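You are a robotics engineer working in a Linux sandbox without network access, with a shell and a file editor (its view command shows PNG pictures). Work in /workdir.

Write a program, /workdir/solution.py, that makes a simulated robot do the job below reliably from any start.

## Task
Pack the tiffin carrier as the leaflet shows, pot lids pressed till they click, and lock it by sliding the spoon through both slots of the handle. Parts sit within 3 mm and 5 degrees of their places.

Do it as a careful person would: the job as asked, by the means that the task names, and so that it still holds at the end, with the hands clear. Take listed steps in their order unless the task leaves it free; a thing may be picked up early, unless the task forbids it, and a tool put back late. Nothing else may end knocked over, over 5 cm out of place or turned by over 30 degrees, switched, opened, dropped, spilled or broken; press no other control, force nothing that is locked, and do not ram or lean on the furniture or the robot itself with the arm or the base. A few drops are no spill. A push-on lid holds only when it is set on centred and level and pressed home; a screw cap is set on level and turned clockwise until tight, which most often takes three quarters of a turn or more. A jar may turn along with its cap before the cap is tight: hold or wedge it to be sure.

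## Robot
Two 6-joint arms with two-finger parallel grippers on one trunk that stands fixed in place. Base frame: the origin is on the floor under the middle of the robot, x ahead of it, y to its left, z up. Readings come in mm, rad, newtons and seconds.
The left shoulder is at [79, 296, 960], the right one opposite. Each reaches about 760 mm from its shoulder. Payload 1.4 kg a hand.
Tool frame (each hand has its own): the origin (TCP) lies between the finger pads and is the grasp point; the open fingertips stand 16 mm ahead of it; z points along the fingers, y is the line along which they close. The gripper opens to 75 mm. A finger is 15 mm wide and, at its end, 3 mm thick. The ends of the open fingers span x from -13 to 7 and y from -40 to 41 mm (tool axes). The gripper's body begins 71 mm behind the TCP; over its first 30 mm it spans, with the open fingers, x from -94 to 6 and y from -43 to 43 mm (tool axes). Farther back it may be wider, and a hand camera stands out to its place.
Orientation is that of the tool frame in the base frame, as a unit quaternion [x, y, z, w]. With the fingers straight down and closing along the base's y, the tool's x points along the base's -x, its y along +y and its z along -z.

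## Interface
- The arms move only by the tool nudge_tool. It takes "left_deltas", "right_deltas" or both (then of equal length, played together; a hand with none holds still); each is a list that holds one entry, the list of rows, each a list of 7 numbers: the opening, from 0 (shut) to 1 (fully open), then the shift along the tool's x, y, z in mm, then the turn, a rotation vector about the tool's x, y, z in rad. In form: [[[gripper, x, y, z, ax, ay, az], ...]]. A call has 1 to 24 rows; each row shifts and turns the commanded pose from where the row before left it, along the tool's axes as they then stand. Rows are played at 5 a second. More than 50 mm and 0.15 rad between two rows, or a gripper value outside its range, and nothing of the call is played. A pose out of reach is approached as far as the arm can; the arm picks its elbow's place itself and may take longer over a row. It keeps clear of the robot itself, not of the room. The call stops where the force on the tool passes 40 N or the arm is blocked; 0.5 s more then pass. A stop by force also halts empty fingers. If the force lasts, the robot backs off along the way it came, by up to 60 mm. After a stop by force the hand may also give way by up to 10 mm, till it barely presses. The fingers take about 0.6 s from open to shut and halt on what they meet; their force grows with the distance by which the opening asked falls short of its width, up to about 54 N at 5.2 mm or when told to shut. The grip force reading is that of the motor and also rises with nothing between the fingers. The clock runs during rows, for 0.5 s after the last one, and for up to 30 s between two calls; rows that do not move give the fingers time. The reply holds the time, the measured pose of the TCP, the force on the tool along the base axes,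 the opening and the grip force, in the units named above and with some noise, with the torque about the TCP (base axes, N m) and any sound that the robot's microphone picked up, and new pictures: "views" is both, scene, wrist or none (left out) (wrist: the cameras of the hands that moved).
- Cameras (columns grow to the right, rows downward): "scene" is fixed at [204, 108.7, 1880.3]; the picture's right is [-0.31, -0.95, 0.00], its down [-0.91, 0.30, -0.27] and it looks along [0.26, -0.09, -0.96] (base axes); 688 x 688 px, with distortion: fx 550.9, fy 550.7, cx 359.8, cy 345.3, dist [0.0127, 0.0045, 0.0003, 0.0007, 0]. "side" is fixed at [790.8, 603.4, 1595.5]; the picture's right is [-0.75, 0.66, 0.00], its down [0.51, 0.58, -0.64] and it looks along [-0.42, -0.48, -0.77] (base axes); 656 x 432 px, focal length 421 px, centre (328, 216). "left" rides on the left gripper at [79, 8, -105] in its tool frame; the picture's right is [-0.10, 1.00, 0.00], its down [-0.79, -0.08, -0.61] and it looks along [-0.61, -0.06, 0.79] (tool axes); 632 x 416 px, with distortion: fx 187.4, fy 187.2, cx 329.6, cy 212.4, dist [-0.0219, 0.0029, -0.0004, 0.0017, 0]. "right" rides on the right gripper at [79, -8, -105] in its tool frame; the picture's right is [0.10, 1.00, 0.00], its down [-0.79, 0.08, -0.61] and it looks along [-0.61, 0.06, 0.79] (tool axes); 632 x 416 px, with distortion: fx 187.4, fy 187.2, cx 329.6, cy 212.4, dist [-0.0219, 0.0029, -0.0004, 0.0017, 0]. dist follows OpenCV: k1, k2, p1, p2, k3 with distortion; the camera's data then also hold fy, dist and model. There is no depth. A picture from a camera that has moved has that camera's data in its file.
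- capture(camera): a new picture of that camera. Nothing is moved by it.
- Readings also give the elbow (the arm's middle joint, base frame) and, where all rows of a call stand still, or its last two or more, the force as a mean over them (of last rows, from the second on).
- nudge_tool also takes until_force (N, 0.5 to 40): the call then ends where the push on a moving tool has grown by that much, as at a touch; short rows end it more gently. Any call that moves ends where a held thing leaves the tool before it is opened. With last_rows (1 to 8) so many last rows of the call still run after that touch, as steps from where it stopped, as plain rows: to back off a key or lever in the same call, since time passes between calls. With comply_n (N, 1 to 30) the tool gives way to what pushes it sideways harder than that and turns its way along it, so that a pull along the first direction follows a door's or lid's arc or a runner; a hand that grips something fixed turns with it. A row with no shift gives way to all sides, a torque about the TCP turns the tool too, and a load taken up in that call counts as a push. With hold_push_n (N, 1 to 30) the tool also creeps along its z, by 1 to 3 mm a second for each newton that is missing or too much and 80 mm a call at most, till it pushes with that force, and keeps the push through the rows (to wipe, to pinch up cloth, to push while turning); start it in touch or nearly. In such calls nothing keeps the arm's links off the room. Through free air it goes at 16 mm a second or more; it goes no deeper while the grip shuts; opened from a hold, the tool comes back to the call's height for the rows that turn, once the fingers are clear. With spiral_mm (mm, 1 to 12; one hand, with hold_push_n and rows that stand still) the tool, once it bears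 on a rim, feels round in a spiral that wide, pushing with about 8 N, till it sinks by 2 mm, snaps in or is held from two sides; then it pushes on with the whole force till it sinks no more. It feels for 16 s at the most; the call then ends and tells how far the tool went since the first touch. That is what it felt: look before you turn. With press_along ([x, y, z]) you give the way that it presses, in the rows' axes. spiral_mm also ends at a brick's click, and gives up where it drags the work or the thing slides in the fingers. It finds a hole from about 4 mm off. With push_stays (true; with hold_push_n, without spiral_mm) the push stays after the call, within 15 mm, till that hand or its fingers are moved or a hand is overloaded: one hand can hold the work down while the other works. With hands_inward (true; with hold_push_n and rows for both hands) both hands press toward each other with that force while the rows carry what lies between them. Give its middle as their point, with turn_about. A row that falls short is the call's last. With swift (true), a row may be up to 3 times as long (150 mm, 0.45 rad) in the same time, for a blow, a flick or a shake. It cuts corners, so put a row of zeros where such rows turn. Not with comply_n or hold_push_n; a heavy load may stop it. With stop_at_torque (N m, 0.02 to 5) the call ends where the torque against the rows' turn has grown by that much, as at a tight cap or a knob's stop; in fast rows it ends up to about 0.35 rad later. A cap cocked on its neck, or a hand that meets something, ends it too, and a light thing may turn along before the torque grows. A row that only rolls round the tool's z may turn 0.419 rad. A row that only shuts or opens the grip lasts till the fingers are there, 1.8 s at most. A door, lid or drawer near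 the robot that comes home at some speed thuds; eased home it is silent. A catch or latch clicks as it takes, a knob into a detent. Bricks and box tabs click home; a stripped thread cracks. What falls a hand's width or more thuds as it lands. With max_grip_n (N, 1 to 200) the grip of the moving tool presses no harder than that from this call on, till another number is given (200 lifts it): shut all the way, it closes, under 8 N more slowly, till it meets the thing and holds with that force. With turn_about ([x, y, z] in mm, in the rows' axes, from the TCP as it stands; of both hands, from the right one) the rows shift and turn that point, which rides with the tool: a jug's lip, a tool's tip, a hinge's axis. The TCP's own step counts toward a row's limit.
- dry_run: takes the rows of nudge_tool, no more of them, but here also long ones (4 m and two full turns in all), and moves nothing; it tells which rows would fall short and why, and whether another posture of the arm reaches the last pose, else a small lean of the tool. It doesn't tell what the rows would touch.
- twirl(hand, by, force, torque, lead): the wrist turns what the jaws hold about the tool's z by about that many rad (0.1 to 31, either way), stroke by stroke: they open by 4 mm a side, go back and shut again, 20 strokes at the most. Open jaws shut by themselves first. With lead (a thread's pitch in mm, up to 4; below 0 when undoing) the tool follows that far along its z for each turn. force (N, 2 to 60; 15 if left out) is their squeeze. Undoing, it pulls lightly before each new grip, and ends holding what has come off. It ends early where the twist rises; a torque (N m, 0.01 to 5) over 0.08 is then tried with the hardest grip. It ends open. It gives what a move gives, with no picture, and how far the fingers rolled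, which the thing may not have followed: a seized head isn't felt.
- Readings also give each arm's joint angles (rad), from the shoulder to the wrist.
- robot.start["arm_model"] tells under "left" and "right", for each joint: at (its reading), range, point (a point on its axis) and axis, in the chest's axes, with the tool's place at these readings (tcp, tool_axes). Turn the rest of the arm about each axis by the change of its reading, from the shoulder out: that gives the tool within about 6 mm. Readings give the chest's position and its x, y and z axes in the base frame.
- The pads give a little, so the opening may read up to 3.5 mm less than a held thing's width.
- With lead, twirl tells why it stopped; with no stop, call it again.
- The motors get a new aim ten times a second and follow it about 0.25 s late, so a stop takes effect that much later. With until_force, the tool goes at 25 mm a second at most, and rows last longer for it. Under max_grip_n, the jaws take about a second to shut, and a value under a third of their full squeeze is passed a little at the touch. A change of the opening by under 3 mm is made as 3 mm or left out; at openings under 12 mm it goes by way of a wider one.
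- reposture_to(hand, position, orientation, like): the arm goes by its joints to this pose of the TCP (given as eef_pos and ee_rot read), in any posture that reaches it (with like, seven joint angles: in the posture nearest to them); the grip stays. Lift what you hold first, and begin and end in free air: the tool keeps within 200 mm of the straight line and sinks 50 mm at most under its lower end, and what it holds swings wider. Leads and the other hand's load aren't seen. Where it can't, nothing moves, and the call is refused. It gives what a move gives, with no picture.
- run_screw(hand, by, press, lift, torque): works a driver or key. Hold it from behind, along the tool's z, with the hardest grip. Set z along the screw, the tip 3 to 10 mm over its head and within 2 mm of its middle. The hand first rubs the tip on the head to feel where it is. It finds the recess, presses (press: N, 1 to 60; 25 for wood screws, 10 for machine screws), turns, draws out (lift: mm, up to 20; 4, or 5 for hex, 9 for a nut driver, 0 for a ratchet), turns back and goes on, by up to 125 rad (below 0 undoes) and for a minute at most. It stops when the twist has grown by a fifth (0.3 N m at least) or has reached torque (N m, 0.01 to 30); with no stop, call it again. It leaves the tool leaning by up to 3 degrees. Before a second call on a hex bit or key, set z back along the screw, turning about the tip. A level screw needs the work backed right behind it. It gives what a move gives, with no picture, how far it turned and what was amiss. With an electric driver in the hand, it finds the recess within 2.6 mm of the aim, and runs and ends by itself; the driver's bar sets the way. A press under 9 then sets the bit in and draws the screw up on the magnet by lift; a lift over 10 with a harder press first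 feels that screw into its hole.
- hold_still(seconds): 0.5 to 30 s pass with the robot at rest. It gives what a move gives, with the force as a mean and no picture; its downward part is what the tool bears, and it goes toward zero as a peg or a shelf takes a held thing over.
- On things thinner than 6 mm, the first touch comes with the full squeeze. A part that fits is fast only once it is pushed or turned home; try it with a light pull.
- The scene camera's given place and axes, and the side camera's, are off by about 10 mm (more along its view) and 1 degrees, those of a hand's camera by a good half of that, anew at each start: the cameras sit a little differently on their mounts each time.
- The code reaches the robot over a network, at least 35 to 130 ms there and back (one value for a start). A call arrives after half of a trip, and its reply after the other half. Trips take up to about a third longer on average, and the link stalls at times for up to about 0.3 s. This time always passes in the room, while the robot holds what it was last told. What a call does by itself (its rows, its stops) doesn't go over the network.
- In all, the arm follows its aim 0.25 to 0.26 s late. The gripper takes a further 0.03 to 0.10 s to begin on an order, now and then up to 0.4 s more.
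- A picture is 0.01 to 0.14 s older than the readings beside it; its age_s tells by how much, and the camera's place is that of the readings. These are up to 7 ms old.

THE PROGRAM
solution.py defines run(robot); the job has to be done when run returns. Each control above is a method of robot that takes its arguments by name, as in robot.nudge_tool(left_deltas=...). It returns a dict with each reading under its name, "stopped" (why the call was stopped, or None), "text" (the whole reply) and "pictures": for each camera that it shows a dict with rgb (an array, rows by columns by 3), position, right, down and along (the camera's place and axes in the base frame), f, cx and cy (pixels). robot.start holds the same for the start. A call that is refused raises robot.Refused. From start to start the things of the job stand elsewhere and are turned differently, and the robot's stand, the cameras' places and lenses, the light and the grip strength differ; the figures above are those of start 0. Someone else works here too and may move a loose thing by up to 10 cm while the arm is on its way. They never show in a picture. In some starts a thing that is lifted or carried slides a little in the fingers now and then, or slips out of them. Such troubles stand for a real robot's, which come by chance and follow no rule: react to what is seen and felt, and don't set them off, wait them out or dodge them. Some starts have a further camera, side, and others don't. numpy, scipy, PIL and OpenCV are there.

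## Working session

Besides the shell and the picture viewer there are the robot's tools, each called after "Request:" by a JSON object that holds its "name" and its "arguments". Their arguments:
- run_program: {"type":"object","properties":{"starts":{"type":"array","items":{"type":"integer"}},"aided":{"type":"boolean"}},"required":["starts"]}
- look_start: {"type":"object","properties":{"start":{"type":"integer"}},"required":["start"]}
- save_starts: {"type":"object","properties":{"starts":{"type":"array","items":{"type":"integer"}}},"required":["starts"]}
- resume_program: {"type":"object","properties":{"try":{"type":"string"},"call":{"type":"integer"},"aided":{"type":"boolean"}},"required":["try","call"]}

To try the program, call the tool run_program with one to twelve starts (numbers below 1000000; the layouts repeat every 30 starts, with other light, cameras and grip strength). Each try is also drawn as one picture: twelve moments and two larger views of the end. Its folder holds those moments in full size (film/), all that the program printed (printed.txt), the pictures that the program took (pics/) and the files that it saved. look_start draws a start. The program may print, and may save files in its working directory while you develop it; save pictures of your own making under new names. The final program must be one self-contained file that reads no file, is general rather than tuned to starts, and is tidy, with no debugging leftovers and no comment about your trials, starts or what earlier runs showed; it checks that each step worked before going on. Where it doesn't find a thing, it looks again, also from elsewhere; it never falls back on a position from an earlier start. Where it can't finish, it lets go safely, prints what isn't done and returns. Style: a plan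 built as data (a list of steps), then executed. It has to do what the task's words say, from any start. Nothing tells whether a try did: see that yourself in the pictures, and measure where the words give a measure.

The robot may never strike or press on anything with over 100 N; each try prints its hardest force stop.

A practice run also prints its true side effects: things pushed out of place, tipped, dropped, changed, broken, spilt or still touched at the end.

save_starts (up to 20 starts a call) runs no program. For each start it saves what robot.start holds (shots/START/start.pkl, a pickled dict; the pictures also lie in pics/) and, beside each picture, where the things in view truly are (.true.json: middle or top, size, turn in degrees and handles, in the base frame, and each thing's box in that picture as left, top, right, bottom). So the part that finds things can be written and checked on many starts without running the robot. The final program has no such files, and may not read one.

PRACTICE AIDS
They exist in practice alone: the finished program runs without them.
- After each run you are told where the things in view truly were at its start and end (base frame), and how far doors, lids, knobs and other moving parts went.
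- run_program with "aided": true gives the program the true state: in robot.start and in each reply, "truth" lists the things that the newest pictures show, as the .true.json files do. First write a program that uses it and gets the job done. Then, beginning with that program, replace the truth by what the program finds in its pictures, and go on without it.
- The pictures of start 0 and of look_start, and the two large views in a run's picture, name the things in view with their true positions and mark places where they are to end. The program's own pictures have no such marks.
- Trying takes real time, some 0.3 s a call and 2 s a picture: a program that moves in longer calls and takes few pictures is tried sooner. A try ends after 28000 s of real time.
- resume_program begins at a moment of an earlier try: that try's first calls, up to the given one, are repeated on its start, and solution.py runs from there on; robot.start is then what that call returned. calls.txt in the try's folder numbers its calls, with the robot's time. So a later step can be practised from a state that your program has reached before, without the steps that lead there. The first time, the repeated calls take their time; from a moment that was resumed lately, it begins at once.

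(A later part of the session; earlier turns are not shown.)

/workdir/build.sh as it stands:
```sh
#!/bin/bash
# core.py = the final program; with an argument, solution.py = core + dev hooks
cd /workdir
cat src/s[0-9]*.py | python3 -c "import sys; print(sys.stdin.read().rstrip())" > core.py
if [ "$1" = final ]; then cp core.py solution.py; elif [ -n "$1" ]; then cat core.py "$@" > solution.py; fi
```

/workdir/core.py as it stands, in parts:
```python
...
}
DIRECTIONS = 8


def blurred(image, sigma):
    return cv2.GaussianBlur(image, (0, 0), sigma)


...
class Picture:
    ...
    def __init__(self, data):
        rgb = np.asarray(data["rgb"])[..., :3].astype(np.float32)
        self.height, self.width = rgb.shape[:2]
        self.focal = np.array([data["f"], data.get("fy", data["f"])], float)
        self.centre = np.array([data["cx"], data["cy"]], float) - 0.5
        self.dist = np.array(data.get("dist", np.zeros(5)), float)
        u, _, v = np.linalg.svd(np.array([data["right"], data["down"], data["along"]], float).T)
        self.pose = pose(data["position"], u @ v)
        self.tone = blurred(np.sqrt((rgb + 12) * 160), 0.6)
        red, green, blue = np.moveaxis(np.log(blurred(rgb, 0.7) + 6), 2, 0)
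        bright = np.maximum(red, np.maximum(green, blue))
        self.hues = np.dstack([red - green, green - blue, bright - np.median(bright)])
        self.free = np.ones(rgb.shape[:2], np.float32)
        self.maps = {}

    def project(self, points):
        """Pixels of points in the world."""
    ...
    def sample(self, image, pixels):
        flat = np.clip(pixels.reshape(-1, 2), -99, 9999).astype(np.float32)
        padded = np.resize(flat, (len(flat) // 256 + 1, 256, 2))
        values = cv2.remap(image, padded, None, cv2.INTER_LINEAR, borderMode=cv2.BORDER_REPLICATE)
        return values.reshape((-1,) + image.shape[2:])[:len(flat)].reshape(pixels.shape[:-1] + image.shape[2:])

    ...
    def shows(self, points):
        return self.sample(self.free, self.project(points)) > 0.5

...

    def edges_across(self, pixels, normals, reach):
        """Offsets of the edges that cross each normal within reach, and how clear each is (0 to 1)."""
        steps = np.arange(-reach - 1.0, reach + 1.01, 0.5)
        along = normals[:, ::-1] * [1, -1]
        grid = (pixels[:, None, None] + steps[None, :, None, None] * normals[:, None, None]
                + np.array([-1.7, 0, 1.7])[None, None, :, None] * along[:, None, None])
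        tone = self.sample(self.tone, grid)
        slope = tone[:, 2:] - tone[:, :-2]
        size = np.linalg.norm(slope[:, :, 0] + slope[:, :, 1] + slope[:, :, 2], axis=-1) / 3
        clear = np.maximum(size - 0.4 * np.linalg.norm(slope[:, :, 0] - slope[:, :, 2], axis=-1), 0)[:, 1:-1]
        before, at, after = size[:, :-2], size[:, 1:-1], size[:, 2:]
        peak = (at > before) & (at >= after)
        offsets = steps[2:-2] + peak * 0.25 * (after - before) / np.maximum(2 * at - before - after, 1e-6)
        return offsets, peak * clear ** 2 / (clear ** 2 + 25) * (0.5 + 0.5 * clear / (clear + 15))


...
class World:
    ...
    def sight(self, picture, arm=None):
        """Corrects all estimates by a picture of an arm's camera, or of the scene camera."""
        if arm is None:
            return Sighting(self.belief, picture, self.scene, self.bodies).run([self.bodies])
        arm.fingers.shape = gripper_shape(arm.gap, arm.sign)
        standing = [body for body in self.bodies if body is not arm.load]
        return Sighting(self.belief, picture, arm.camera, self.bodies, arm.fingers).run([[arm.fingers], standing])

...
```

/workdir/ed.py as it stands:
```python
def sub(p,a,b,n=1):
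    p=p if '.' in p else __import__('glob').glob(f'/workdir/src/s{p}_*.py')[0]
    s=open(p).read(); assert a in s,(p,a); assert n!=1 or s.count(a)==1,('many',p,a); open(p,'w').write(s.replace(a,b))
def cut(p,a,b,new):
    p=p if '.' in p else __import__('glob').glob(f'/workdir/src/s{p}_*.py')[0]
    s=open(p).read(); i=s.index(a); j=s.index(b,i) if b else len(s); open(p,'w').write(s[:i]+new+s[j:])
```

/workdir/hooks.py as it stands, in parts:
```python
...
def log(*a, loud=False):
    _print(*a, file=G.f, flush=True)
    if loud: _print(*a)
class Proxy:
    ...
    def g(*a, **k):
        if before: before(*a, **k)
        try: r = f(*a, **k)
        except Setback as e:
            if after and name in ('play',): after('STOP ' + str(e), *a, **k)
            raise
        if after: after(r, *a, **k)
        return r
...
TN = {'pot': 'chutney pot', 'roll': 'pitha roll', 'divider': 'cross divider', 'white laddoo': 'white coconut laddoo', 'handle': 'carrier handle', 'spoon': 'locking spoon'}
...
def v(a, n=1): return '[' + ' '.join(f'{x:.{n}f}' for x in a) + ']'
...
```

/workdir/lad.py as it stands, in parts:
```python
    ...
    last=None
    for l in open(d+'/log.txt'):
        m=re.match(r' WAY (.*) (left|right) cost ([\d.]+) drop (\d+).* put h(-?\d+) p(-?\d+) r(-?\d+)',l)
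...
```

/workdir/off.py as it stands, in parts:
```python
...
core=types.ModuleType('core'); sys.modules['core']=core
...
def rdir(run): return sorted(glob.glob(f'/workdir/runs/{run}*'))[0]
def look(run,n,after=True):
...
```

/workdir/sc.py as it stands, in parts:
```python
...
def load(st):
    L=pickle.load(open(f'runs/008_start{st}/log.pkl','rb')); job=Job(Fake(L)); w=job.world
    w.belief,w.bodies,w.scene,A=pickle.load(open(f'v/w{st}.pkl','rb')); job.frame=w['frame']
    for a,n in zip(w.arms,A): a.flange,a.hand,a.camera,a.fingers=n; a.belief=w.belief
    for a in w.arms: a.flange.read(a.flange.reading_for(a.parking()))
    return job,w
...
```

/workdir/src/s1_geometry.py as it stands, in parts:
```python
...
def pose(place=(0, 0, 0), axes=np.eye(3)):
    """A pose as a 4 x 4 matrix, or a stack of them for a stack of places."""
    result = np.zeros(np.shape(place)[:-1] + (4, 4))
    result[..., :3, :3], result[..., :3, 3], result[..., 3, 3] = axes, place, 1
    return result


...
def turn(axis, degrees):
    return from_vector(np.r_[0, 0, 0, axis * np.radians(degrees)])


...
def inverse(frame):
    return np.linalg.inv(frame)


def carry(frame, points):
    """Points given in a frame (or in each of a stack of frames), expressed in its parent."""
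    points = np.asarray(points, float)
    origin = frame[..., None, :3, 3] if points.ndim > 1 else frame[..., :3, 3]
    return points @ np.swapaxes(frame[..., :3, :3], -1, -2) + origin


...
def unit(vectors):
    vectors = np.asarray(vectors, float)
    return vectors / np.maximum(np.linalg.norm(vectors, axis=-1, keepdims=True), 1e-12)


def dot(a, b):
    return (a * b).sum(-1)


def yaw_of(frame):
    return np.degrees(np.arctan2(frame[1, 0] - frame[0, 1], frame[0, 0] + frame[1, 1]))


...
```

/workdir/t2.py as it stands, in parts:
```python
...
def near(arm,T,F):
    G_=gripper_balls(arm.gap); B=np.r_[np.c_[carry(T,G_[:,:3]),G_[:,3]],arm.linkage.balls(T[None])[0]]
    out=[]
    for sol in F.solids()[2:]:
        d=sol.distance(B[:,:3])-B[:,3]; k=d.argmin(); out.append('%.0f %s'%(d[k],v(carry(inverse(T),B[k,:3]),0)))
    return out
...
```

View /workdir/v/m0.png

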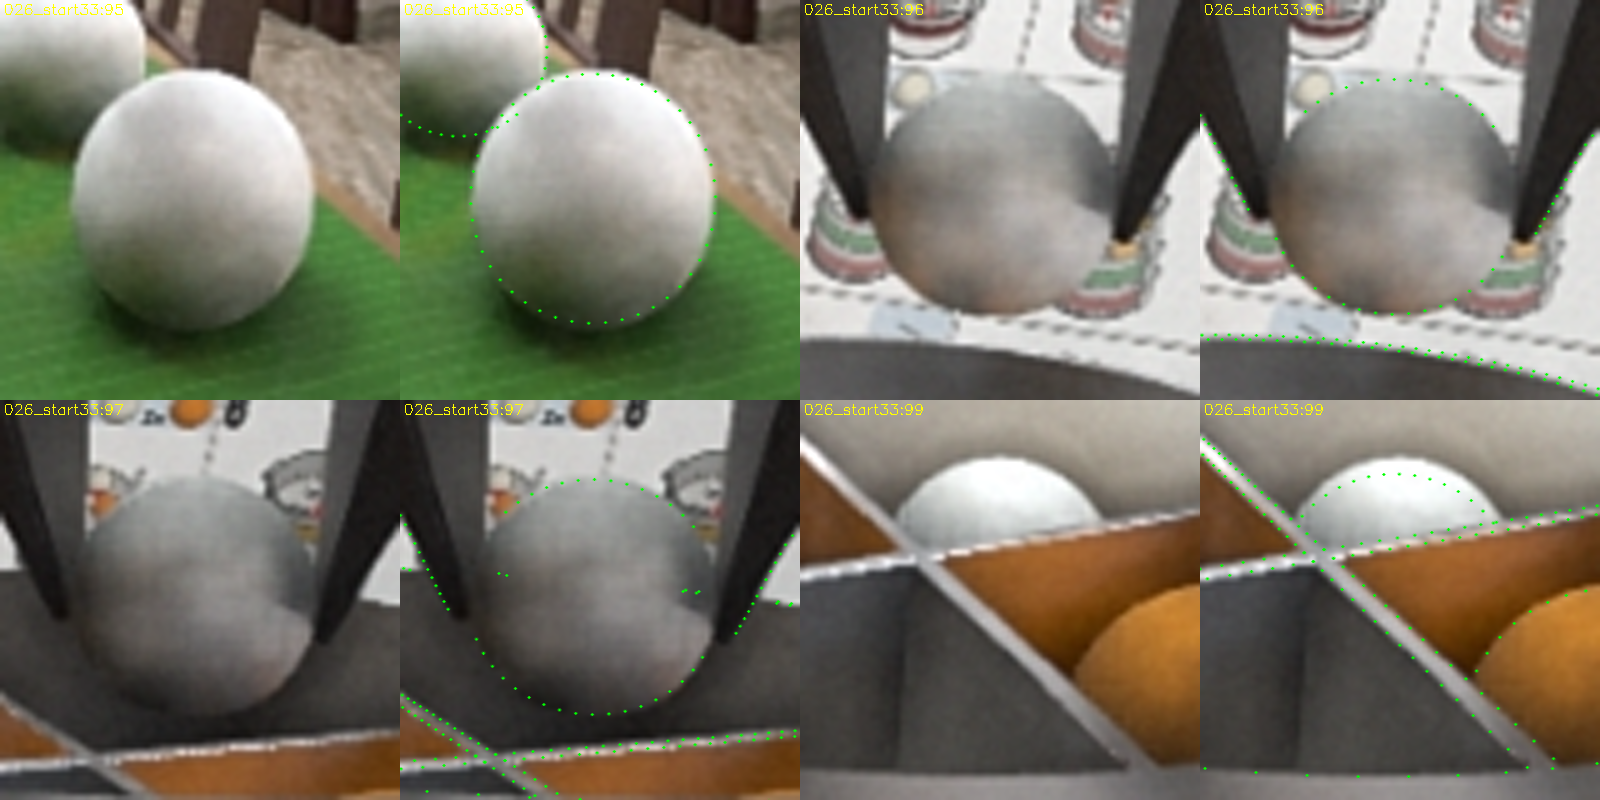

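```bash
cd /workdir && export OMP_NUM_THREADS=1 && cat > lad2.py <<'E'
# collects silhouettes of laddoos at the hover look and in the hand
from off import *
import re
print=core._print
out=[]
for d in sorted(glob.glob('runs/024*')+glob.glob('runs/026*')):
    run=d[5:]; cur=None
    for l in open(d+'/log.txt'):
        m=re.match(r' WAY (.*) (left|right) cost.*pick h(-?\d+) p(-?\d+)',l)
        if m: cur=m.group(1) if 'laddoo' in m.group(1) else None; looks=[]; pitch=int(m.group(4)); last=None
        m=re.match(r'  LOOK (\d+) c(\d+) [rl]',l)
        if m and cur: looks.append((int(m.group(1)),int(m.group(2))))
        if cur and l.startswith('  MISFIT'): out.append((run,cur,pitch,looks)); cur=None
pickle.dump(out,open('lad_looks.pkl','wb')); print(len(out))
prof={'hover':[],'held':[]}
for run,name,pitch,looks in out:
    seen=set()
    for n,c in looks[:-1]:
        if c in seen or c==looks[-1][1]: continue
        seen.add(c); w0,arm0,_,_=look(run,n,False); held=arm0.load is not None
        w,arm,p,truth=look(run,n); b=min([b for b in w.bodies if b.name==name],key=lambda b:np.linalg.norm(b.pose[:3,3]-arm.pose[:3,3]))
        C=carry(b.pose,[0,0,17.5]); eye=p.pose[:3,3]; D=np.linalg.norm(C-eye); o=unit(eye-C); u=unit(np.cross(Z,o)); vv=np.cross(o,u)
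        a=np.arange(48)[:,None]*np.pi/24; cos=19/D; sin=np.sqrt(1-cos**2)
        P=lambda r:C+cos*19*o+r*sin*(np.cos(a)*vv+np.sin(a)*u)
        px=p.project(P(18.7)); nrm=p.project(P(19.7))-px; sc=np.linalg.norm(nrm,axis=1); nrm/=sc[:,None]
        off,clear=p.edges_across(px,nrm,3); k=(clear*np.exp(-.5*(off/2)**2)).argmax(1); r=18.7+off[np.arange(48),k]/sc; q=clear[np.arange(48),k]*p.shows(P(18.7))
        prof['held' if held else 'hover'].append((name,np.degrees(np.arcsin(o[2])),D,r,q))
pickle.dump(prof,open('lad_prof.pkl','wb'))
for k,L in prof.items():
  for nm in 'orange','white':
    R=np.array([np.where(q>.4,r,np.nan) for n,e,D,r,q in L if n.startswith(nm)]); print(k,nm,len(R),'elev',np.mean([x[1] for x in L]).round(),'D',np.mean([x[2] for x in L]).round())
    S=np.nanmedian(np.r_[R[:,:25],np.c_[R[:,:1],R[:,:23:-1]]],0); print(' '.join('%.1f'%s for s in S))
E
python3 lad2.py 2>&1 | grep -v Warn
```

```text
  S=np.nanmedian(np.r_[R[:,:25],np.c_[R[:,:1],R[:,:23:-1]]],0); print(' '.join('%.1f'%s for s in S))
48
hover orange 34 elev 35.0 D 161.0
18.7 18.7 18.6 18.7 18.8 18.7 18.7 18.7 18.7 18.8 18.8 18.7 18.7 18.7 18.7 18.7 18.7 18.7 18.7 18.7 18.6 18.7 18.6 18.6 18.6
hover white 33 elev 35.0 D 161.0
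18.8 18.8 18.8 18.8 18.8 18.8 18.8 18.8 18.8 18.8 18.9 18.9 18.9 18.9 18.8 18.8 18.7 18.7 18.7 18.7 18.7 18.7 18.7 18.7 18.7
held orange 48 elev 15.0 D 137.0
18.3 18.3 18.3 18.3 18.4 18.3 18.3 18.4 18.3 18.7 nan nan nan nan 18.4 18.3 18.3 18.3 18.3 18.4 18.4 18.4 18.3 18.2 18.2
held white 48 elev 15.0 D 137.0
18.5 18.5 18.5 18.4 18.4 18.5 18.5 18.5 18.3 nan nan nan 18.2 18.0 nan 18.6 18.6 18.6 18.6 18.4 18.4 18.3 18.2 18.1 18.0
```

```bash
cd /workdir && export OMP_NUM_THREADS=1 && python3 lad.py laddoo 024 | cut -c1-200; grep -A24 "^STEP 13" runs/026_start43/log.txt | tail -14| cut -c1-160
```

```text
024:0 o r d24 h60 p41 r-10 [ 0 35] pre 2.9 0.2 post 2.9 0.2 tilt 1
024:0 o r d24 h-10 p51 r-9 [  0 -35] pre 1.8 -0.3 post 1.8 -0.3 tilt 1
024:0 w r d24 h-10 p50 r1 [35  0] pre 1.7 -0.0 post 1.7 -0.0 tilt 1
024:0 w r d24 h-10 p41 r1 [-35   0] pre 1.3 0.6 post 1.3 0.6 tilt 1
024:13 o r d24 h58 p49 r-10 [ 0 35] pre 1.4 -0.5 post 1.3 -0.5 tilt 1
024:13 o r d24 h-11 p30 r-11 [  0 -35] pre 0.8 0.3 post 1.7 1.4 tilt 1
024:13 w r d24 h-12 p40 r-1 [35  0] pre 0.7 1.0 post 0.7 1.1 tilt 1
024:13 w r d24 h-12 p40 r-1 [-35   0] pre 1.3 -0.6 post 1.3 -0.6 tilt 1
024:2 o r d24 h37 p41 r-10 [ 0 35] pre 0.3 0.2 post 0.4 0.3 tilt 1
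024:2 o r d24 h68 p0 r-11 [  0 -35] pre -0.4 -0.0 post -0.4 -0.0 tilt 1
024:2 w r d16 h-42 p21 r1 [35  0] pre -0.3 0.9 post 0.4 0.2 tilt 1
024:2 w r d20 h-42 p20 r1 [-35   0] pre -0.4 -0.2 post -0.4 -0.2 tilt 1
024:22 o r d24 h80 p49 r-11 [ 0 35] pre 1.0 0.2 post 1.0 0.2 tilt 1
024:22 o r d24 h-40 p51 r10 [  0 -35] pre 1.5 1.3 post 1.5 1.3 tilt 1
024:22 w r d24 h0 p50 r-1 [35  0] pre 0.0 1.0 post 0.0 1.0 tilt 1
024:22 w r d24 h-0 p41 r-1 [-35   0] pre 1.0 0.0 post 1.0 0.0 tilt 1
024:3 o r d24 h68 p44 r-10 [ 0 35] pre 0.4 -1.7 post -0.9 -1.2 tilt 5
024:3 o r d24 h-21 p50 r-6 [  0 -35] pre -1.2 2.9 post -2.0 -0.7 tilt 5
024:3 w r d24 h-12 p51 r5 [35  0] pre 1.5 -2.9 post 2.6 -2.6 tilt 5
024:3 w r d20 h-12 p31 r5 [-35   0] pre 3.4 -1.2 post 3.4 -1.2 tilt 5
024:9 o r d24 h37 p49 r-10 [ 0 35] pre 1.5 1.3 post 1.7 -0.0 tilt 1
024:9 o r d24 h-14 p49 r-11 [  0 -35] pre 1.1 1.6 post -0.8 -7.1 tilt 1
024:9 w r d24 h29 p39 r-10 [35  0] pre -0.0 0.6 post -0.5 -0.3 tilt 1
024:9 w r d24 h70 p39 r1 [-35   0] pre 1.9 -0.7 post 1.9 -0.7 tilt 1
[ 0.96  0.1   0.97 -0.1 ] [1.06 1.12 1.25 0.88] [0.46 0.85]
   c331 r18 t516.4 r11.3 [529.8 -160.4 914.2] lag [1.6 1.0 -0.7] 0.2 F [-5 -2 -1] g36.8/2 T[547 -147 906 y-21 t2]   
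  LOOK 77 c332 r hand[-0.2 0.7 -0.5 -0.0 0.0 -0.1] fg0.60  | green tin 1271 s0.46 c-1.0 d[-0.3 0.1 0.0 0.0 0.0 0.0] | frame 915 s0.39 c-1.0 d[-0.6 1.7 0.0 -0.1 
   c333 r1 t518.9 r3.4 [530.9 -160.1 913.8] lag [1.2 -0.7 -1.2] 0.5 F [-2 -1 -1] g36.8/2 T[548 -148 905 y-21 t2]   
   creep -> [0.1 -1.0 -1.0] [-0.1 0.2 0.5] 
   c334 r3 t520.3 r3.1 [531.1 -162.8 883.3] lag [0.9 -0.1 -1.5] 0.4 F [0 0 1] g36.8/2 T[549 -151 874 y-22 t2]   
   creep -> [-0.2 0.4 -0.5] [-0.3 0.1 -0.1] 
  LOOK 78 c335 r hand[0.1 -0.0 -0.0 -0.0 -0.0 -0.0] fg0.60  | green tin 1211 s0.45 c-1.0 d[-0.1 0.0 -0.0 0.0 0.0 0.0] | frame 807 s0.38 c-1.0 d[0.1 -0.2 0.0 -0.
   c336 r2 t522.4 r4.8 [530.3 -163.4 866.9] lag [1.6 0.4 -0.4] 0.4 F [4 2 -0] g36.8/2 T[548 -152 858 y-22 t2]   
   creep -> [0.6 0.5 0.8] [-0.2 -0.1 -0.1] 
   c337 r1 t523.5 r4.0 [531.0 -163.2 867.1] lag [0.9 0.2 -0.6] 0.2 F [-3 -1 -0] g41.6/0    {'max_grip_n': 200}
   c338 r3 t524.9 r2.8 [532.6 -156.7 895.3] lag [1.0 -0.0 0.4] 0.3 F [-3 -2 -0] g41.6/0    
   creep -> [-0.4 -0.2 1.1] [0.2 0.0 0.0] 
  LOOK 79 c339 r hand[-0.2 -0.9 0.5 0.2 -0.0 0.1] fg0.66  | green tin 1290 s0.45 c-1.0 d[-0.0 -0.0 -0.0 0.0 0.0 0.0] | frame 804 s0.38 c-1.0 d[0.4 -0.9 -0.0 0.0
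  LOOK 80 c339 r hand[-0.1 -0.2 0.1 0.0 -0.0 0.0] fg0.66  | green tin 1289 s0.45 c-1.0 d[-0.0 0.0 -0.0 0.0 0.0 0.0] | frame 804 s0.38 c-1.0 d[-0.2 0.2 0.0 0.0 0
```

```bash
cd /workdir && export OMP_NUM_THREADS=1 && cat > lad3.py <<'E'
# depth along the line of sight of a held laddoo: prior, used, size-only fits, against truth by way of the green tin
from off import *
print=core._print
def fit(p,C,R,its=(1.5,1,.8,.7,.7,.7)):
    eye=p.pose[:3,3]; C=C.copy(); a=np.arange(96)[:,None]*np.pi/48
    for s in its:
        def P(C,r=R):
            D=np.linalg.norm(C-eye); o=unit(eye-C); u=unit(np.cross(Z,o)); vv=np.cross(o,u); cos=R/D; sin=np.sqrt(1-cos**2)
            return C+cos*R*o+r*sin*(np.cos(a)*vv+np.sin(a)*u)
        px=p.project(P(C)); n=unit(p.project(P(C,R+1))-px); off,clear=p.edges_across(px,n,3); near=clear*np.exp(-.5*(off/s)**2); tot=near.sum(1)
        wt=np.minimum(tot,1)*tot/(tot+.15)*p.shows(P(C))*(P(C)[:,2]>C[2]-16.5); r=dot(near,off)/np.maximum(tot,1e-9)
        J=np.stack([dot(p.project(P(C+.01*ax))-px,n)*100 for ax in (X,Y,Z)],1)
        C+=np.linalg.solve(J.T*wt@J+.01*np.eye(3),J.T*wt@r)
    return C,wt.sum()/2
def tones(p):
    rgb=p.rgb.astype(np.float32)
    return [p.tone, blurred(rgb*.6,.6), blurred((rgb/255)**2.2*200,.6)]
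rows=[]
for run,name,pitch,looks in pickle.load(open('lad_looks.pkl','rb')):
    if run in('024_start3',): continue
    seen=set(); L=[]; prior=None
    for n,c in looks[:-1]:
        if c in seen or c==looks[-1][1]: continue
        seen.add(c); w0,arm0,_,_=look(run,n,False)
        if arm0.load is None: continue
        k=w0.bodies.index(arm0.load)
        if prior is None: prior=carry(arm0.load.local,[0,0,17.7])
        w,arm,p,truth=look(run,n); b=w.bodies[k]; C=carry(b.pose,[0,0,17.7]); g=w['green tin']; o=unit(C-p.pose[:3,3])
        tg=[t for t in truth if t['name']=='green tin']; tl=[t for t in truth if t['name']==TN.get(name,name) and t['centre'][2]>845]
        if not tg or not tl: continue
        dy=(yaw_of(g.pose)-(tg[0]['yaw']+180)%180+90+90)%180-90
        T=carry(g.pose,[0,0,28])+turn(Z,dy)[:3,:3]@(np.array(tl[0]['centre'])-tg[0]['centre'])
        h=unit(o*[1,1,0]); r=[(C-T)@h,(carry(arm.pose,prior)-T)@h]
        for t in tones(p):
            p.tone=t; F,wt=fit(p,C,18.6); r.append((F-T)@h)
        L.append(r+[(C-T)[2]])
    if L: rows.append(np.mean(L,0)); print(run[2]+run[9:],name[0],pitch,' '.join(v(x) for x in L))
R=np.array(rows); print(R.mean(0).round(2),R.std(0).round(2)); print(np.corrcoef(R.T).round(2).tolist())
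E
python3 lad3.py 2>&1 | cut -c1-150
```

```text
40 o 40 [-2.4 -2.2 -1.0 -1.2 -0.7 0.2] [-2.1 -1.3 -0.1 -0.3 3.6 0.4]
40 o 50 [-1.8 -2.1 3.4 2.0 0.0 -0.0] [-1.5 -1.8 1.4 0.7 -0.4 -0.4]
40 w 50 [-1.8 -2.0 1.3 0.7 -0.7 -1.4] [-2.0 -2.2 -2.9 -3.6 -17.2 -0.4]
40 w 40 [-2.4 -2.2 -0.0 -0.2 -0.8 0.2] [-2.7 -2.5 0.9 0.6 -0.9 0.1]
413 o 50 [-1.1 -0.4 -0.4 -0.8 -1.1 -1.4] [-1.1 0.0 -0.1 -0.5 -0.7 -1.4]
413 o 30 [0.1 0.3 1.9 1.0 -0.2 -1.5] [-0.6 -0.2 0.3 -0.5 -1.6 -0.7]
413 w 40 [-0.4 -0.1 0.2 0.0 -0.4 -0.7] [-1.5 -0.9 -1.9 -1.8 -1.6 -1.4]
413 w 40 [-1.7 -1.5 -0.5 -0.7 -1.3 -0.6] [-1.5 -1.3 3.4 2.2 1.0 -0.6]
42 o 40 [-0.5 -0.0 1.1 0.6 0.3 -2.1] [-1.7 -1.1 0.1 -0.2 -0.4 -1.3]
42 o 0 [0.3 -0.1 -4.0 -3.9 -3.6 -0.3] [-0.1 -0.6 -1.3 -1.4 -1.4 -0.5]
42 w 20 [-1.3 -1.3 -1.6 -1.8 -2.0 -0.9] [-1.1 -0.8 -1.5 -1.6 -1.6 -0.4]
42 w 20 [-0.6 -0.4 -0.2 -0.3 -0.8 0.1] [-1.6 -1.3 -0.9 -1.1 -1.7 -0.0]
422 o 50 [0.3 0.6 4.1 0.9 0.9 -0.8] [-0.5 -0.1 -3.4 -3.9 -2.9 -1.1]
422 o 50 [-1.5 -1.5 1.8 0.8 -0.4 -0.0] [-1.5 -1.6 2.8 1.4 -0.3 -0.3]
422 w 50 [-0.1 0.3 -0.2 -0.4 -1.0 -1.0] [-0.4 0.2 -0.9 -0.8 -0.6 -0.5]
422 w 40 [-1.5 -1.1 -1.3 -1.4 -1.6 -0.2] [-2.0 -1.5 7.1 7.2 6.7 -0.8]
49 o 50 [-1.0 -0.4 1.0 -0.2 -2.0 -0.7] [-1.8 -0.8 -1.3 -1.6 -0.2 -0.1]
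49 o 50 [-0.4 -0.4 2.3 1.2 -0.7 -0.6] [-0.5 -0.5 2.3 1.5 0.6 -0.8]
49 w 40 [-0.3 -0.3 -0.9 -0.8 -0.3 1.3] [-0.1 -0.1 1.6 1.1 0.3 1.3]
49 w 40 [-1.3 -0.6 0.3 0.5 -0.1 0.6] [-2.2 -0.5 -1.2 -0.7 0.3 0.8]
631 o 50 [1.1 1.1 -0.6 -0.4 -1.0 -0.7] [0.0 0.1 -0.1 -1.2 -1.8 -0.5]
631 o 40 [-0.8 -0.7 1.5 0.8 -0.1 -0.5] [-0.4 -0.2 1.5 0.9 -0.3 -0.7]
631 w 50 [-0.8 -0.7 -0.3 -0.3 0.3 -1.2] [-1.6 -1.5 -1.5 -1.4 -1.3 -1.3]
631 w 40 [-1.0 -1.0 -0.1 -0.3 -0.9 -1.1] [-0.6 -0.5 1.6 1.4 0.5 -0.8]
633 o 50 [-1.4 -1.4 -0.1 0.0 2.9 0.3] [-1.4 -1.3 -0.4 -0.7 -1.1 -0.6]
633 o 50 [-2.2 -2.2 1.3 0.6 -0.5 -0.8] [-2.0 -2.0 2.1 1.1 -0.5 -0.5]
633 w 50 [-1.9 -1.7 -0.5 -0.8 -1.7 -0.7] [-2.3 -2.1 -0.9 -0.2 1.1 -0.2]
633 w 40 [-1.4 -1.2 -0.7 -0.8 -0.9 0.2] [-2.3 -2.2 -0.7 -1.0 -1.3 0.3]
635 o 40 [0.8 0.9 0.0 -0.1 -0.2 -1.6] [1.1 1.2 -0.5 -0.6 3.1 -1.6]
635 o 0 [-0.2 -0.4 -1.0 -0.9 -0.5 -0.9] [0.4 0.1 -0.4 -0.6 -1.6 -1.0]
635 w 40 [2.8 2.8 0.4 0.2 -0.1 -1.4] [2.5 2.5 -0.4 -0.5 -0.6 -0.8]
635 w 30 [1.5 1.5 -0.1 -0.4 -1.0 -0.5] [1.3 1.3 3.9 3.4 1.8 -1.3]
637 o 50 [0.1 0.2 0.2 0.0 -0.1 -0.4] [-1.2 -0.9 -1.2 -1.3 -0.8 -0.6]
637 o 40 [-1.0 -1.0 0.6 -0.0 -0.9 -0.9] [-0.3 -0.2 0.8 0.3 1.1 -0.8]
637 w 50 [0.5 0.8 -0.5 -0.6 -0.9 -0.8] [-0.2 0.0 -2.0 -1.9 -1.6 -1.5]
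637 w 40 [-0.5 -0.5 -1.5 -1.0 -0.1 0.5] [-1.0 -0.7 0.2 0.1 -0.4 0.2]
643 o 50 [-0.0 -0.0 -0.0 -0.3 -0.8 0.3] [-0.3 -0.3 -0.9 -1.1 -1.3 0.9]
643 o 30 [-0.1 -0.0 0.6 0.1 -0.4 -0.6] [-1.0 -0.8 -0.4 -0.9 -1.6 0.2]
643 w 40 [-0.2 -0.1 -0.3 -0.4 -0.7 -0.5] [-0.8 -0.6 -1.5 -1.5 -1.4 -0.2]
643 w 40 [-0.1 -0.1 -4.4 -4.1 -3.8 0.8] [-0.8 -0.4 -1.6 -2.9 -7.3 0.2]
652 o 50 [1.4 1.5 0.9 0.1 -0.7 -0.5] [0.7 0.9 -0.6 -1.2 0.1 -1.5]
652 o 40 [-0.4 -0.3 2.3 1.0 -0.9 -0.9] [-0.7 -0.5 -0.4 -1.7 -0.9 -0.1]
652 w 50 [1.4 1.5 0.1 -0.3 -1.2 -0.2] [0.8 1.0 -0.4 0.1 0.3 -0.3]
652 w 30 [-1.0 -1.1 2.0 1.3 -0.2 -0.4] [-1.5 -1.6 1.2 0.5 -1.1 -0.1]
[-0.7 -0.5  0.1 -0.3 -0.8 -0.5] [1.1 1.  1.2 1.1 1.7 0.6]
[[1.0, 0.96, -0.13, -0.12, 0.05, -0.3], [0.96, 1.0, -0.15, -0.13, 0.12, -0.31], [-0.13, -0.15, 1.0, 0.94, 0.49, -0.12], [-0.12, -0.13, 0.94, 1.0, 0.61
```

```bash
cd /workdir && export OMP_NUM_THREADS=1 PYTHONPATH=. && cat ed.py && python3 - <<'E'
from ed import *
sub('3','''        self.tone = blurred(np.sqrt((rgb + 12) * 160), 0.6)
''','''        self.tone = blurred(np.sqrt((rgb + 12) * 160), 0.6)
        self.light = blurred((rgb + 4) ** GAMMA, 0.6)
''')
sub('3','DIRECTIONS = 8\n','DIRECTIONS, GAMMA = 8, 2.2\n')
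cut('3','    def edges_across','        before, at, after','''    def edges_across(self, pixels, normals, reach):
        """Offsets of the edges that cross each normal within reach, and how clear each is (0 to 1).

        An edge lies where the light itself changes fastest, for a lens blurs the light and not the tone.
        """
        steps = np.arange(-reach - 1.0, reach + 1.01, 0.5)
        along = normals[:, ::-1] * [1, -1]
        grid = (pixels[:, None, None] + steps[None, :, None, None] * normals[:, None, None]
                + np.array([-1.7, 0, 1.7])[None, None, :, None] * along[:, None, None])
        tone, light = (values[:, 2:] - values[:, :-2] for values in (self.sample(self.tone, grid), self.sample(self.light, grid)))
        contrast, size = (np.linalg.norm(slope[:, :, 0] + slope[:, :, 1] + slope[:, :, 2], axis=-1) / 3 for slope in (tone, light))
        clear = np.maximum(contrast - 0.4 * np.linalg.norm(tone[:, :, 0] - tone[:, :, 2], axis=-1), 0)[:, 1:-1]
''')
E
tail -22 src/s3*.py; ./build.sh
sed -i 's/^def tones(p):/def tones(p):\n    rgb=p.rgb.astype(np.float32); return [p.tone]+[blurred((rgb+4)**g,.6) for g in (1.6,2.2,2.8)]\ndef old(p):/; s/p.tone=t; F,wt=fit(p,C,18.6)/p.light=t; F,wt=fit(p,C,18.7)/; s/if L: rows.append(np.mean(L,0)); print.*/if L: rows.append(np.r_[np.mean(L,0),L[0][2:6],L[-1][2:6]])/; s/; print(np.corrcoef.*/; print((1.48*np.median(abs(R-np.median(R,0)),0)).round(2).tolist(),R.std(0).round(2).tolist())/' lad3.py; python3 lad3.py
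```

```text
def sub(p,a,b,n=1):
    p=p if '.' in p else __import__('glob').glob(f'/workdir/src/s{p}_*.py')[0]
    s=open(p).read(); assert a in s,(p,a); assert n!=1 or s.count(a)==1,('many',p,a); open(p,'w').write(s.replace(a,b))
def cut(p,a,b,new):
    p=p if '.' in p else __import__('glob').glob(f'/workdir/src/s{p}_*.py')[0]
    s=open(p).read(); i=s.index(a); j=s.index(b,i) if b else len(s); open(p,'w').write(s[:i]+new+s[j:])
        columns = np.clip(np.round(pixels[..., 0]).astype(int), 0, self.width - 1)
        rows = np.clip(np.round(pixels[..., 1]).astype(int), 0, self.height - 1)
        return self.maps[sigma][direction_of(normals), rows, columns]

    def edges_across(self, pixels, normals, reach):
        """Offsets of the edges that cross each normal within reach, and how clear each is (0 to 1).

        An edge lies where the light itself changes fastest, for a lens blurs the light and not the tone.
        """
        steps = np.arange(-reach - 1.0, reach + 1.01, 0.5)
        along = normals[:, ::-1] * [1, -1]
        grid = (pixels[:, None, None] + steps[None, :, None, None] * normals[:, None, None]
                + np.array([-1.7, 0, 1.7])[None, None, :, None] * along[:, None, None])
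        tone, light = (values[:, 2:] - values[:, :-2] for values in (self.sample(self.tone, grid), self.sample(self.light, grid)))
        contrast, size = (np.linalg.norm(slope[:, :, 0] + slope[:, :, 1] + slope[:, :, 2], axis=-1) / 3 for slope in (tone, light))
        clear = np.maximum(contrast - 0.4 * np.linalg.norm(tone[:, :, 0] - tone[:, :, 2], axis=-1), 0)[:, 1:-1]
        before, at, after = size[:, :-2], size[:, 1:-1], size[:, 2:]
        peak = (at > before) & (at >= after)
        offsets = steps[2:-2] + peak * 0.25 * (after - before) / np.maximum(2 * at - before - after, 1e-6)
        return offsets, peak * clear ** 2 / (clear ** 2 + 25) * (0.5 + 0.5 * clear / (clear + 15))

Traceback (most recent call last):
  File "/workdir/lad3.py", line 2, in <module>
    from off import *
  File "/workdir/off.py", line 4, in <module>
    exec(open('/workdir/core.py').read()+open('/workdir/hooks.py').read().replace("\nwrap(","\n0 and wrap("),core.__dict__)
    ~~~~^^^^^^^^^^^^^^^^^^^^^^^^^^^^^^^^^^^^^^^^^^^^^^^^^^^^^^^^^^^^^^^^^^^^^^^^^^^^^^^^^^^^^^^^^^^^^^^^^^^^^^^^^^^^^^^^^^^
  File "<string>", line 10, in <module>
ModuleNotFoundError: No module named 'cv2'
```

```bash
cd /workdir && export OMP_NUM_THREADS=1 && echo $PYTHONPATH; python3 lad3.py
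```

```text
[-0.7 -0.5  0.7  0.1 -0.1 -0.2 -0.5  0.8  0.1 -0.1 -0.2  0.6  0.1 -0.1 -0.2] [1.1 1.  1.3 1.  0.9 1.  0.6 1.6 1.1 1.1 1.2 1.8 1.6 1.6 1.6]
[0.98, 0.89, 0.96, 0.7, 0.6, 0.54, 0.55, 0.99, 0.86, 0.57, 0.51, 1.47, 1.03, 0.96, 1.11] [1.06, 1.02, 1.28, 0.98, 0.95, 0.97, 0.62, 1.6, 1.07, 1.08, 1.19, 1.81, 1.62, 1.58, 1.62]
```

```bash
cd /workdir && export OMP_NUM_THREADS=1 && cat calshapes.py | head -50; cat > cmp.py <<'E'
# replays looks with the light-based and the tone-based edges: supports and differences of the estimates
from off import *
from collections import defaultdict
print=core._print; S=defaultdict(list)
for run in sys.argv[1:]:
    N=len(glob.glob(rdir(run)+'/L*.pkl'))
    for n in range(3,N,2):
        res=[]
        for mode in 0,1:
            w,arm,p,_=look(run,n,False)
            if arm is None: break
            if mode==0: p.light=p.tone
            w.sight(p,arm); res.append((w,arm,p))
        if len(res)<2: continue
        for a,b in zip(res[0][0].bodies+[res[0][1].fingers],res[1][0].bodies+[res[1][1].fingers]):
            if a.seen>90 and max(a.support,b.support)>.2:
                d=(inverse(res[1][2].pose)@b.pose)[:3,3]; e=(inverse(res[0][2].pose)@a.pose)[:3,3]
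                S[a.name].append((a.support,b.support,np.linalg.norm(d)-np.linalg.norm(e)))
for k,x in S.items(): x=np.array(x); print(k,len(x),x.mean(0).round(3).tolist(),x[:,2].std().round(2))
E
python3 cmp.py 026_start52 026_start35
```

```text
SIG=(2.5,2,2,1.5,1.5,1.2,1,1,.8,.8,.7,.7,.7)
P=dict(fr=66,fri=63,frz=7.5,frb=66,si=67.5,so=70.5,sw=13,stz=199,stw=8.6,st=210,slz=183,slw=7,slh=3.5,
 tr=66,tri=63,th=56,b1=33.5,b0=12,lw=17.5,lwi=15,lo=76,li=73.2,lt=50,lb=42,rr=22.2,rz=5,rs=34,
 pr=20,pri=18.2,ph=35,cr=22.7,ch=11,
 hz=70.3,hr=8.5,hl=38,hw=17.5,hi=62.6,ho=75,ht=43,hsz=13.5,hsw=8.5,hsh=4.5,hiz=22,
 pw=5.1,pt=2.5,p0=-61,p1=101,p2=113,by=-88,bz=4,bl=25,bw=17,
 dl=60,dt=1.3,dh=36,kr=14.2,kz=24,kd=8)
FIXED=('tr','th','pt','ph'); RESET=()
def c_frame(p):
    s=frame_shape(); s.points=s.spans=np.zeros((0,3)); s.solids=[]
    s.circle(shift(z=p.frz),p.fr); s.circle(shift(z=p.frz),p.fri); s.circle(shift(z=.2),p.frb); s.tube(0,p.fri,0,4); s.tube(p.fri,p.fr,0,p.frz)
    for side in HALF_TURNS:
        for y in p.si,p.so:
            half=np.array([[p.sw,y,10],[p.sw,y,p.stz],[p.stw,y,p.st]]); s.path(carry(side,np.r_[half,half[::-1]*[-1,1,1]])); s.rectangle(side@shift(0,y,p.slz)@ALONG_Y,p.slw,p.slh)
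        s.box((-p.sw,p.si,0),(p.sw,p.so,p.stz),side); s.box((-p.stw,p.si,p.stz),(p.stw,p.so,p.st),side)
    return s
def c_tin(colour):
    def f(p):
        s=Shape()
        for r,z in (p.tr,p.th),(p.tri,p.th),(p.tr,p.b1),(p.tr,p.b0): s.circle(shift(z=z),r)
        s.rod((0,0,12),(0,0,54),p.tr); s.tube(p.tri,p.tr,6,p.th); s.tube(0,61,0,3); s.tube(58,62,3,7)
        for side in HALF_TURNS:
            for x,y,z in (p.lw,p.lo,p.lt),(p.lwi,p.li,p.lt),(p.lw,p.lo,p.lb): s.path(carry(side,[(-x,65,z),(-x,y,z),(x,y,z),(x,65,z)]),spacing=1.8)
            s.box((-p.lw,p.li,p.lb),(p.lw,p.lo,p.lt),side); s.box((-p.lw,65,p.lb),(-p.lwi,p.lo,p.lt),side); s.box((p.lwi,65,p.lb),(p.lw,p.lo,p.lt),side)
        if colour=='red':
            for a in 0,120,240: s.circle(turn(Z,a)@shift(p.rs,0,p.rz),p.rr)
        return s
    return f
def c_pot(p):
    s=Shape(); s.circle(shift(z=p.ph),p.pr); s.circle(shift(z=p.ph),p.pri); s.rod((0,0,3),(0,0,34),p.pr); s.tube(p.pri,p.pr,0,35); s.tube(0,18.2,0,29.4); return s
def c_cap(p):
    s=Shape(); s.circle(shift(z=p.ch),p.cr); s.circle(shift(z=.3),p.cr); s.tube(0,p.cr,0,p.ch); return s
def c_handle(p):
    s=Shape(); s.rod((0,-37,p.hz),(0,37,p.hz),p.hr); s.tube(0,p.hr,-p.hl,p.hl,shift(z=p.hz)@ALONG_Y)
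    for side in HALF_TURNS:
        s.circle(side@shift(0,p.hl,p.hz)@ALONG_Y,p.hr); s.rectangle(side@shift(0,(p.hi+p.ho)/2,p.ht),p.hw,(p.ho-p.hi)/2); s.rectangle(side@shift(0,p.ho,p.hsz)@ALONG_Y,p.hsw,p.hsh)
        for x,y in product((-p.hw,p.hw),(p.hi,p.ho)): s.path(carry(side,[(x,y,1),(x,y,42)]))
        s.path(carry(side,[(-14,p.hi,p.hiz),(14,p.hi,p.hiz)]))
        s.box((-p.hw,p.hi,0),(p.hw,p.ho,p.ht),side); s.box((-2.5,38,68),(2.5,66,73),side); s.box((-2.5,64,43),(2.5,71,70),side)
    return s
def c_spoon(p):
    s=Shape(); half=np.array([[p.pw,p.p0,p.pt],[p.pw,p.p1,p.pt],[.5,p.p2,p.pt]]); s.path(np.r_[half,half[::-1]*[-1,1,1]]); s.circle(shift(0,p.by,p.bz),p.bl,stretch=p.bw/p.bl); s.solids=spoon_shape().solids; return s
def c_div(p):
    s=Shape()
    for a in 45,-45:
        b=turn(Z,a); s.rectangle(b@shift(z=p.dh),p.dl,p.dt); s.box((-p.dl,-p.dt,0),(p.dl,p.dt,p.dh),b)
        for x in -p.dl,p.dl: s.path(carry(b,[(x,0,1),(x,0,35)]))
    return s
def c_lid(p):
    s=Shape(); s.circle(shift(z=p.kd),66); s.circle(shift(z=p.kz),p.kr); s.tube(0,66,5.5,p.kd); s.tube(0,61,0,5.5); s.tube(0,p.kr,8,p.kz); return s
leaflet 98 [0.41, 0.419, 0.036] 0.12
pot lid 74 [0.456, 0.404, -0.018] 0.17
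spoon 56 [0.498, 0.518, 0.016] 0.15
carrier lid 42 [0.441, 0.413, 0.123] 0.18
frame 119 [0.338, 0.34, -0.129] 0.23
pot 80 [0.384, 0.382, -0.023] 0.22
roll 53 [0.381, 0.349, 0.111] 0.31
handle 94 [0.401, 0.374, -0.097] 0.22
divider 59 [0.39, 0.406, -0.059] 0.15
fingers 151 [0.525, 0.455, -0.009] 0.04
red tin 89 [0.374, 0.364, -0.167] 0.24
yellow tin 78 [0.401, 0.411, -0.068] 0.2
orange laddoo 21 [0.32, 0.312, -0.026] 0.08
green tin 95 [0.381, 0.382, -0.042] 0.22
white laddoo 18 [0.416, 0.421, -0.091] 0.28
```

```bash
cd /workdir && sed -n '51,$p' calshapes.py | cut -c1-330
```

```text
BUILD={'frame':c_frame,'red tin':c_tin('red'),'green tin':c_tin('green'),'yellow tin':c_tin('yellow'),'pot':c_pot,'pot lid':c_cap,'handle':c_handle,'spoon':c_spoon,'divider':c_div,'carrier lid':c_lid}
```

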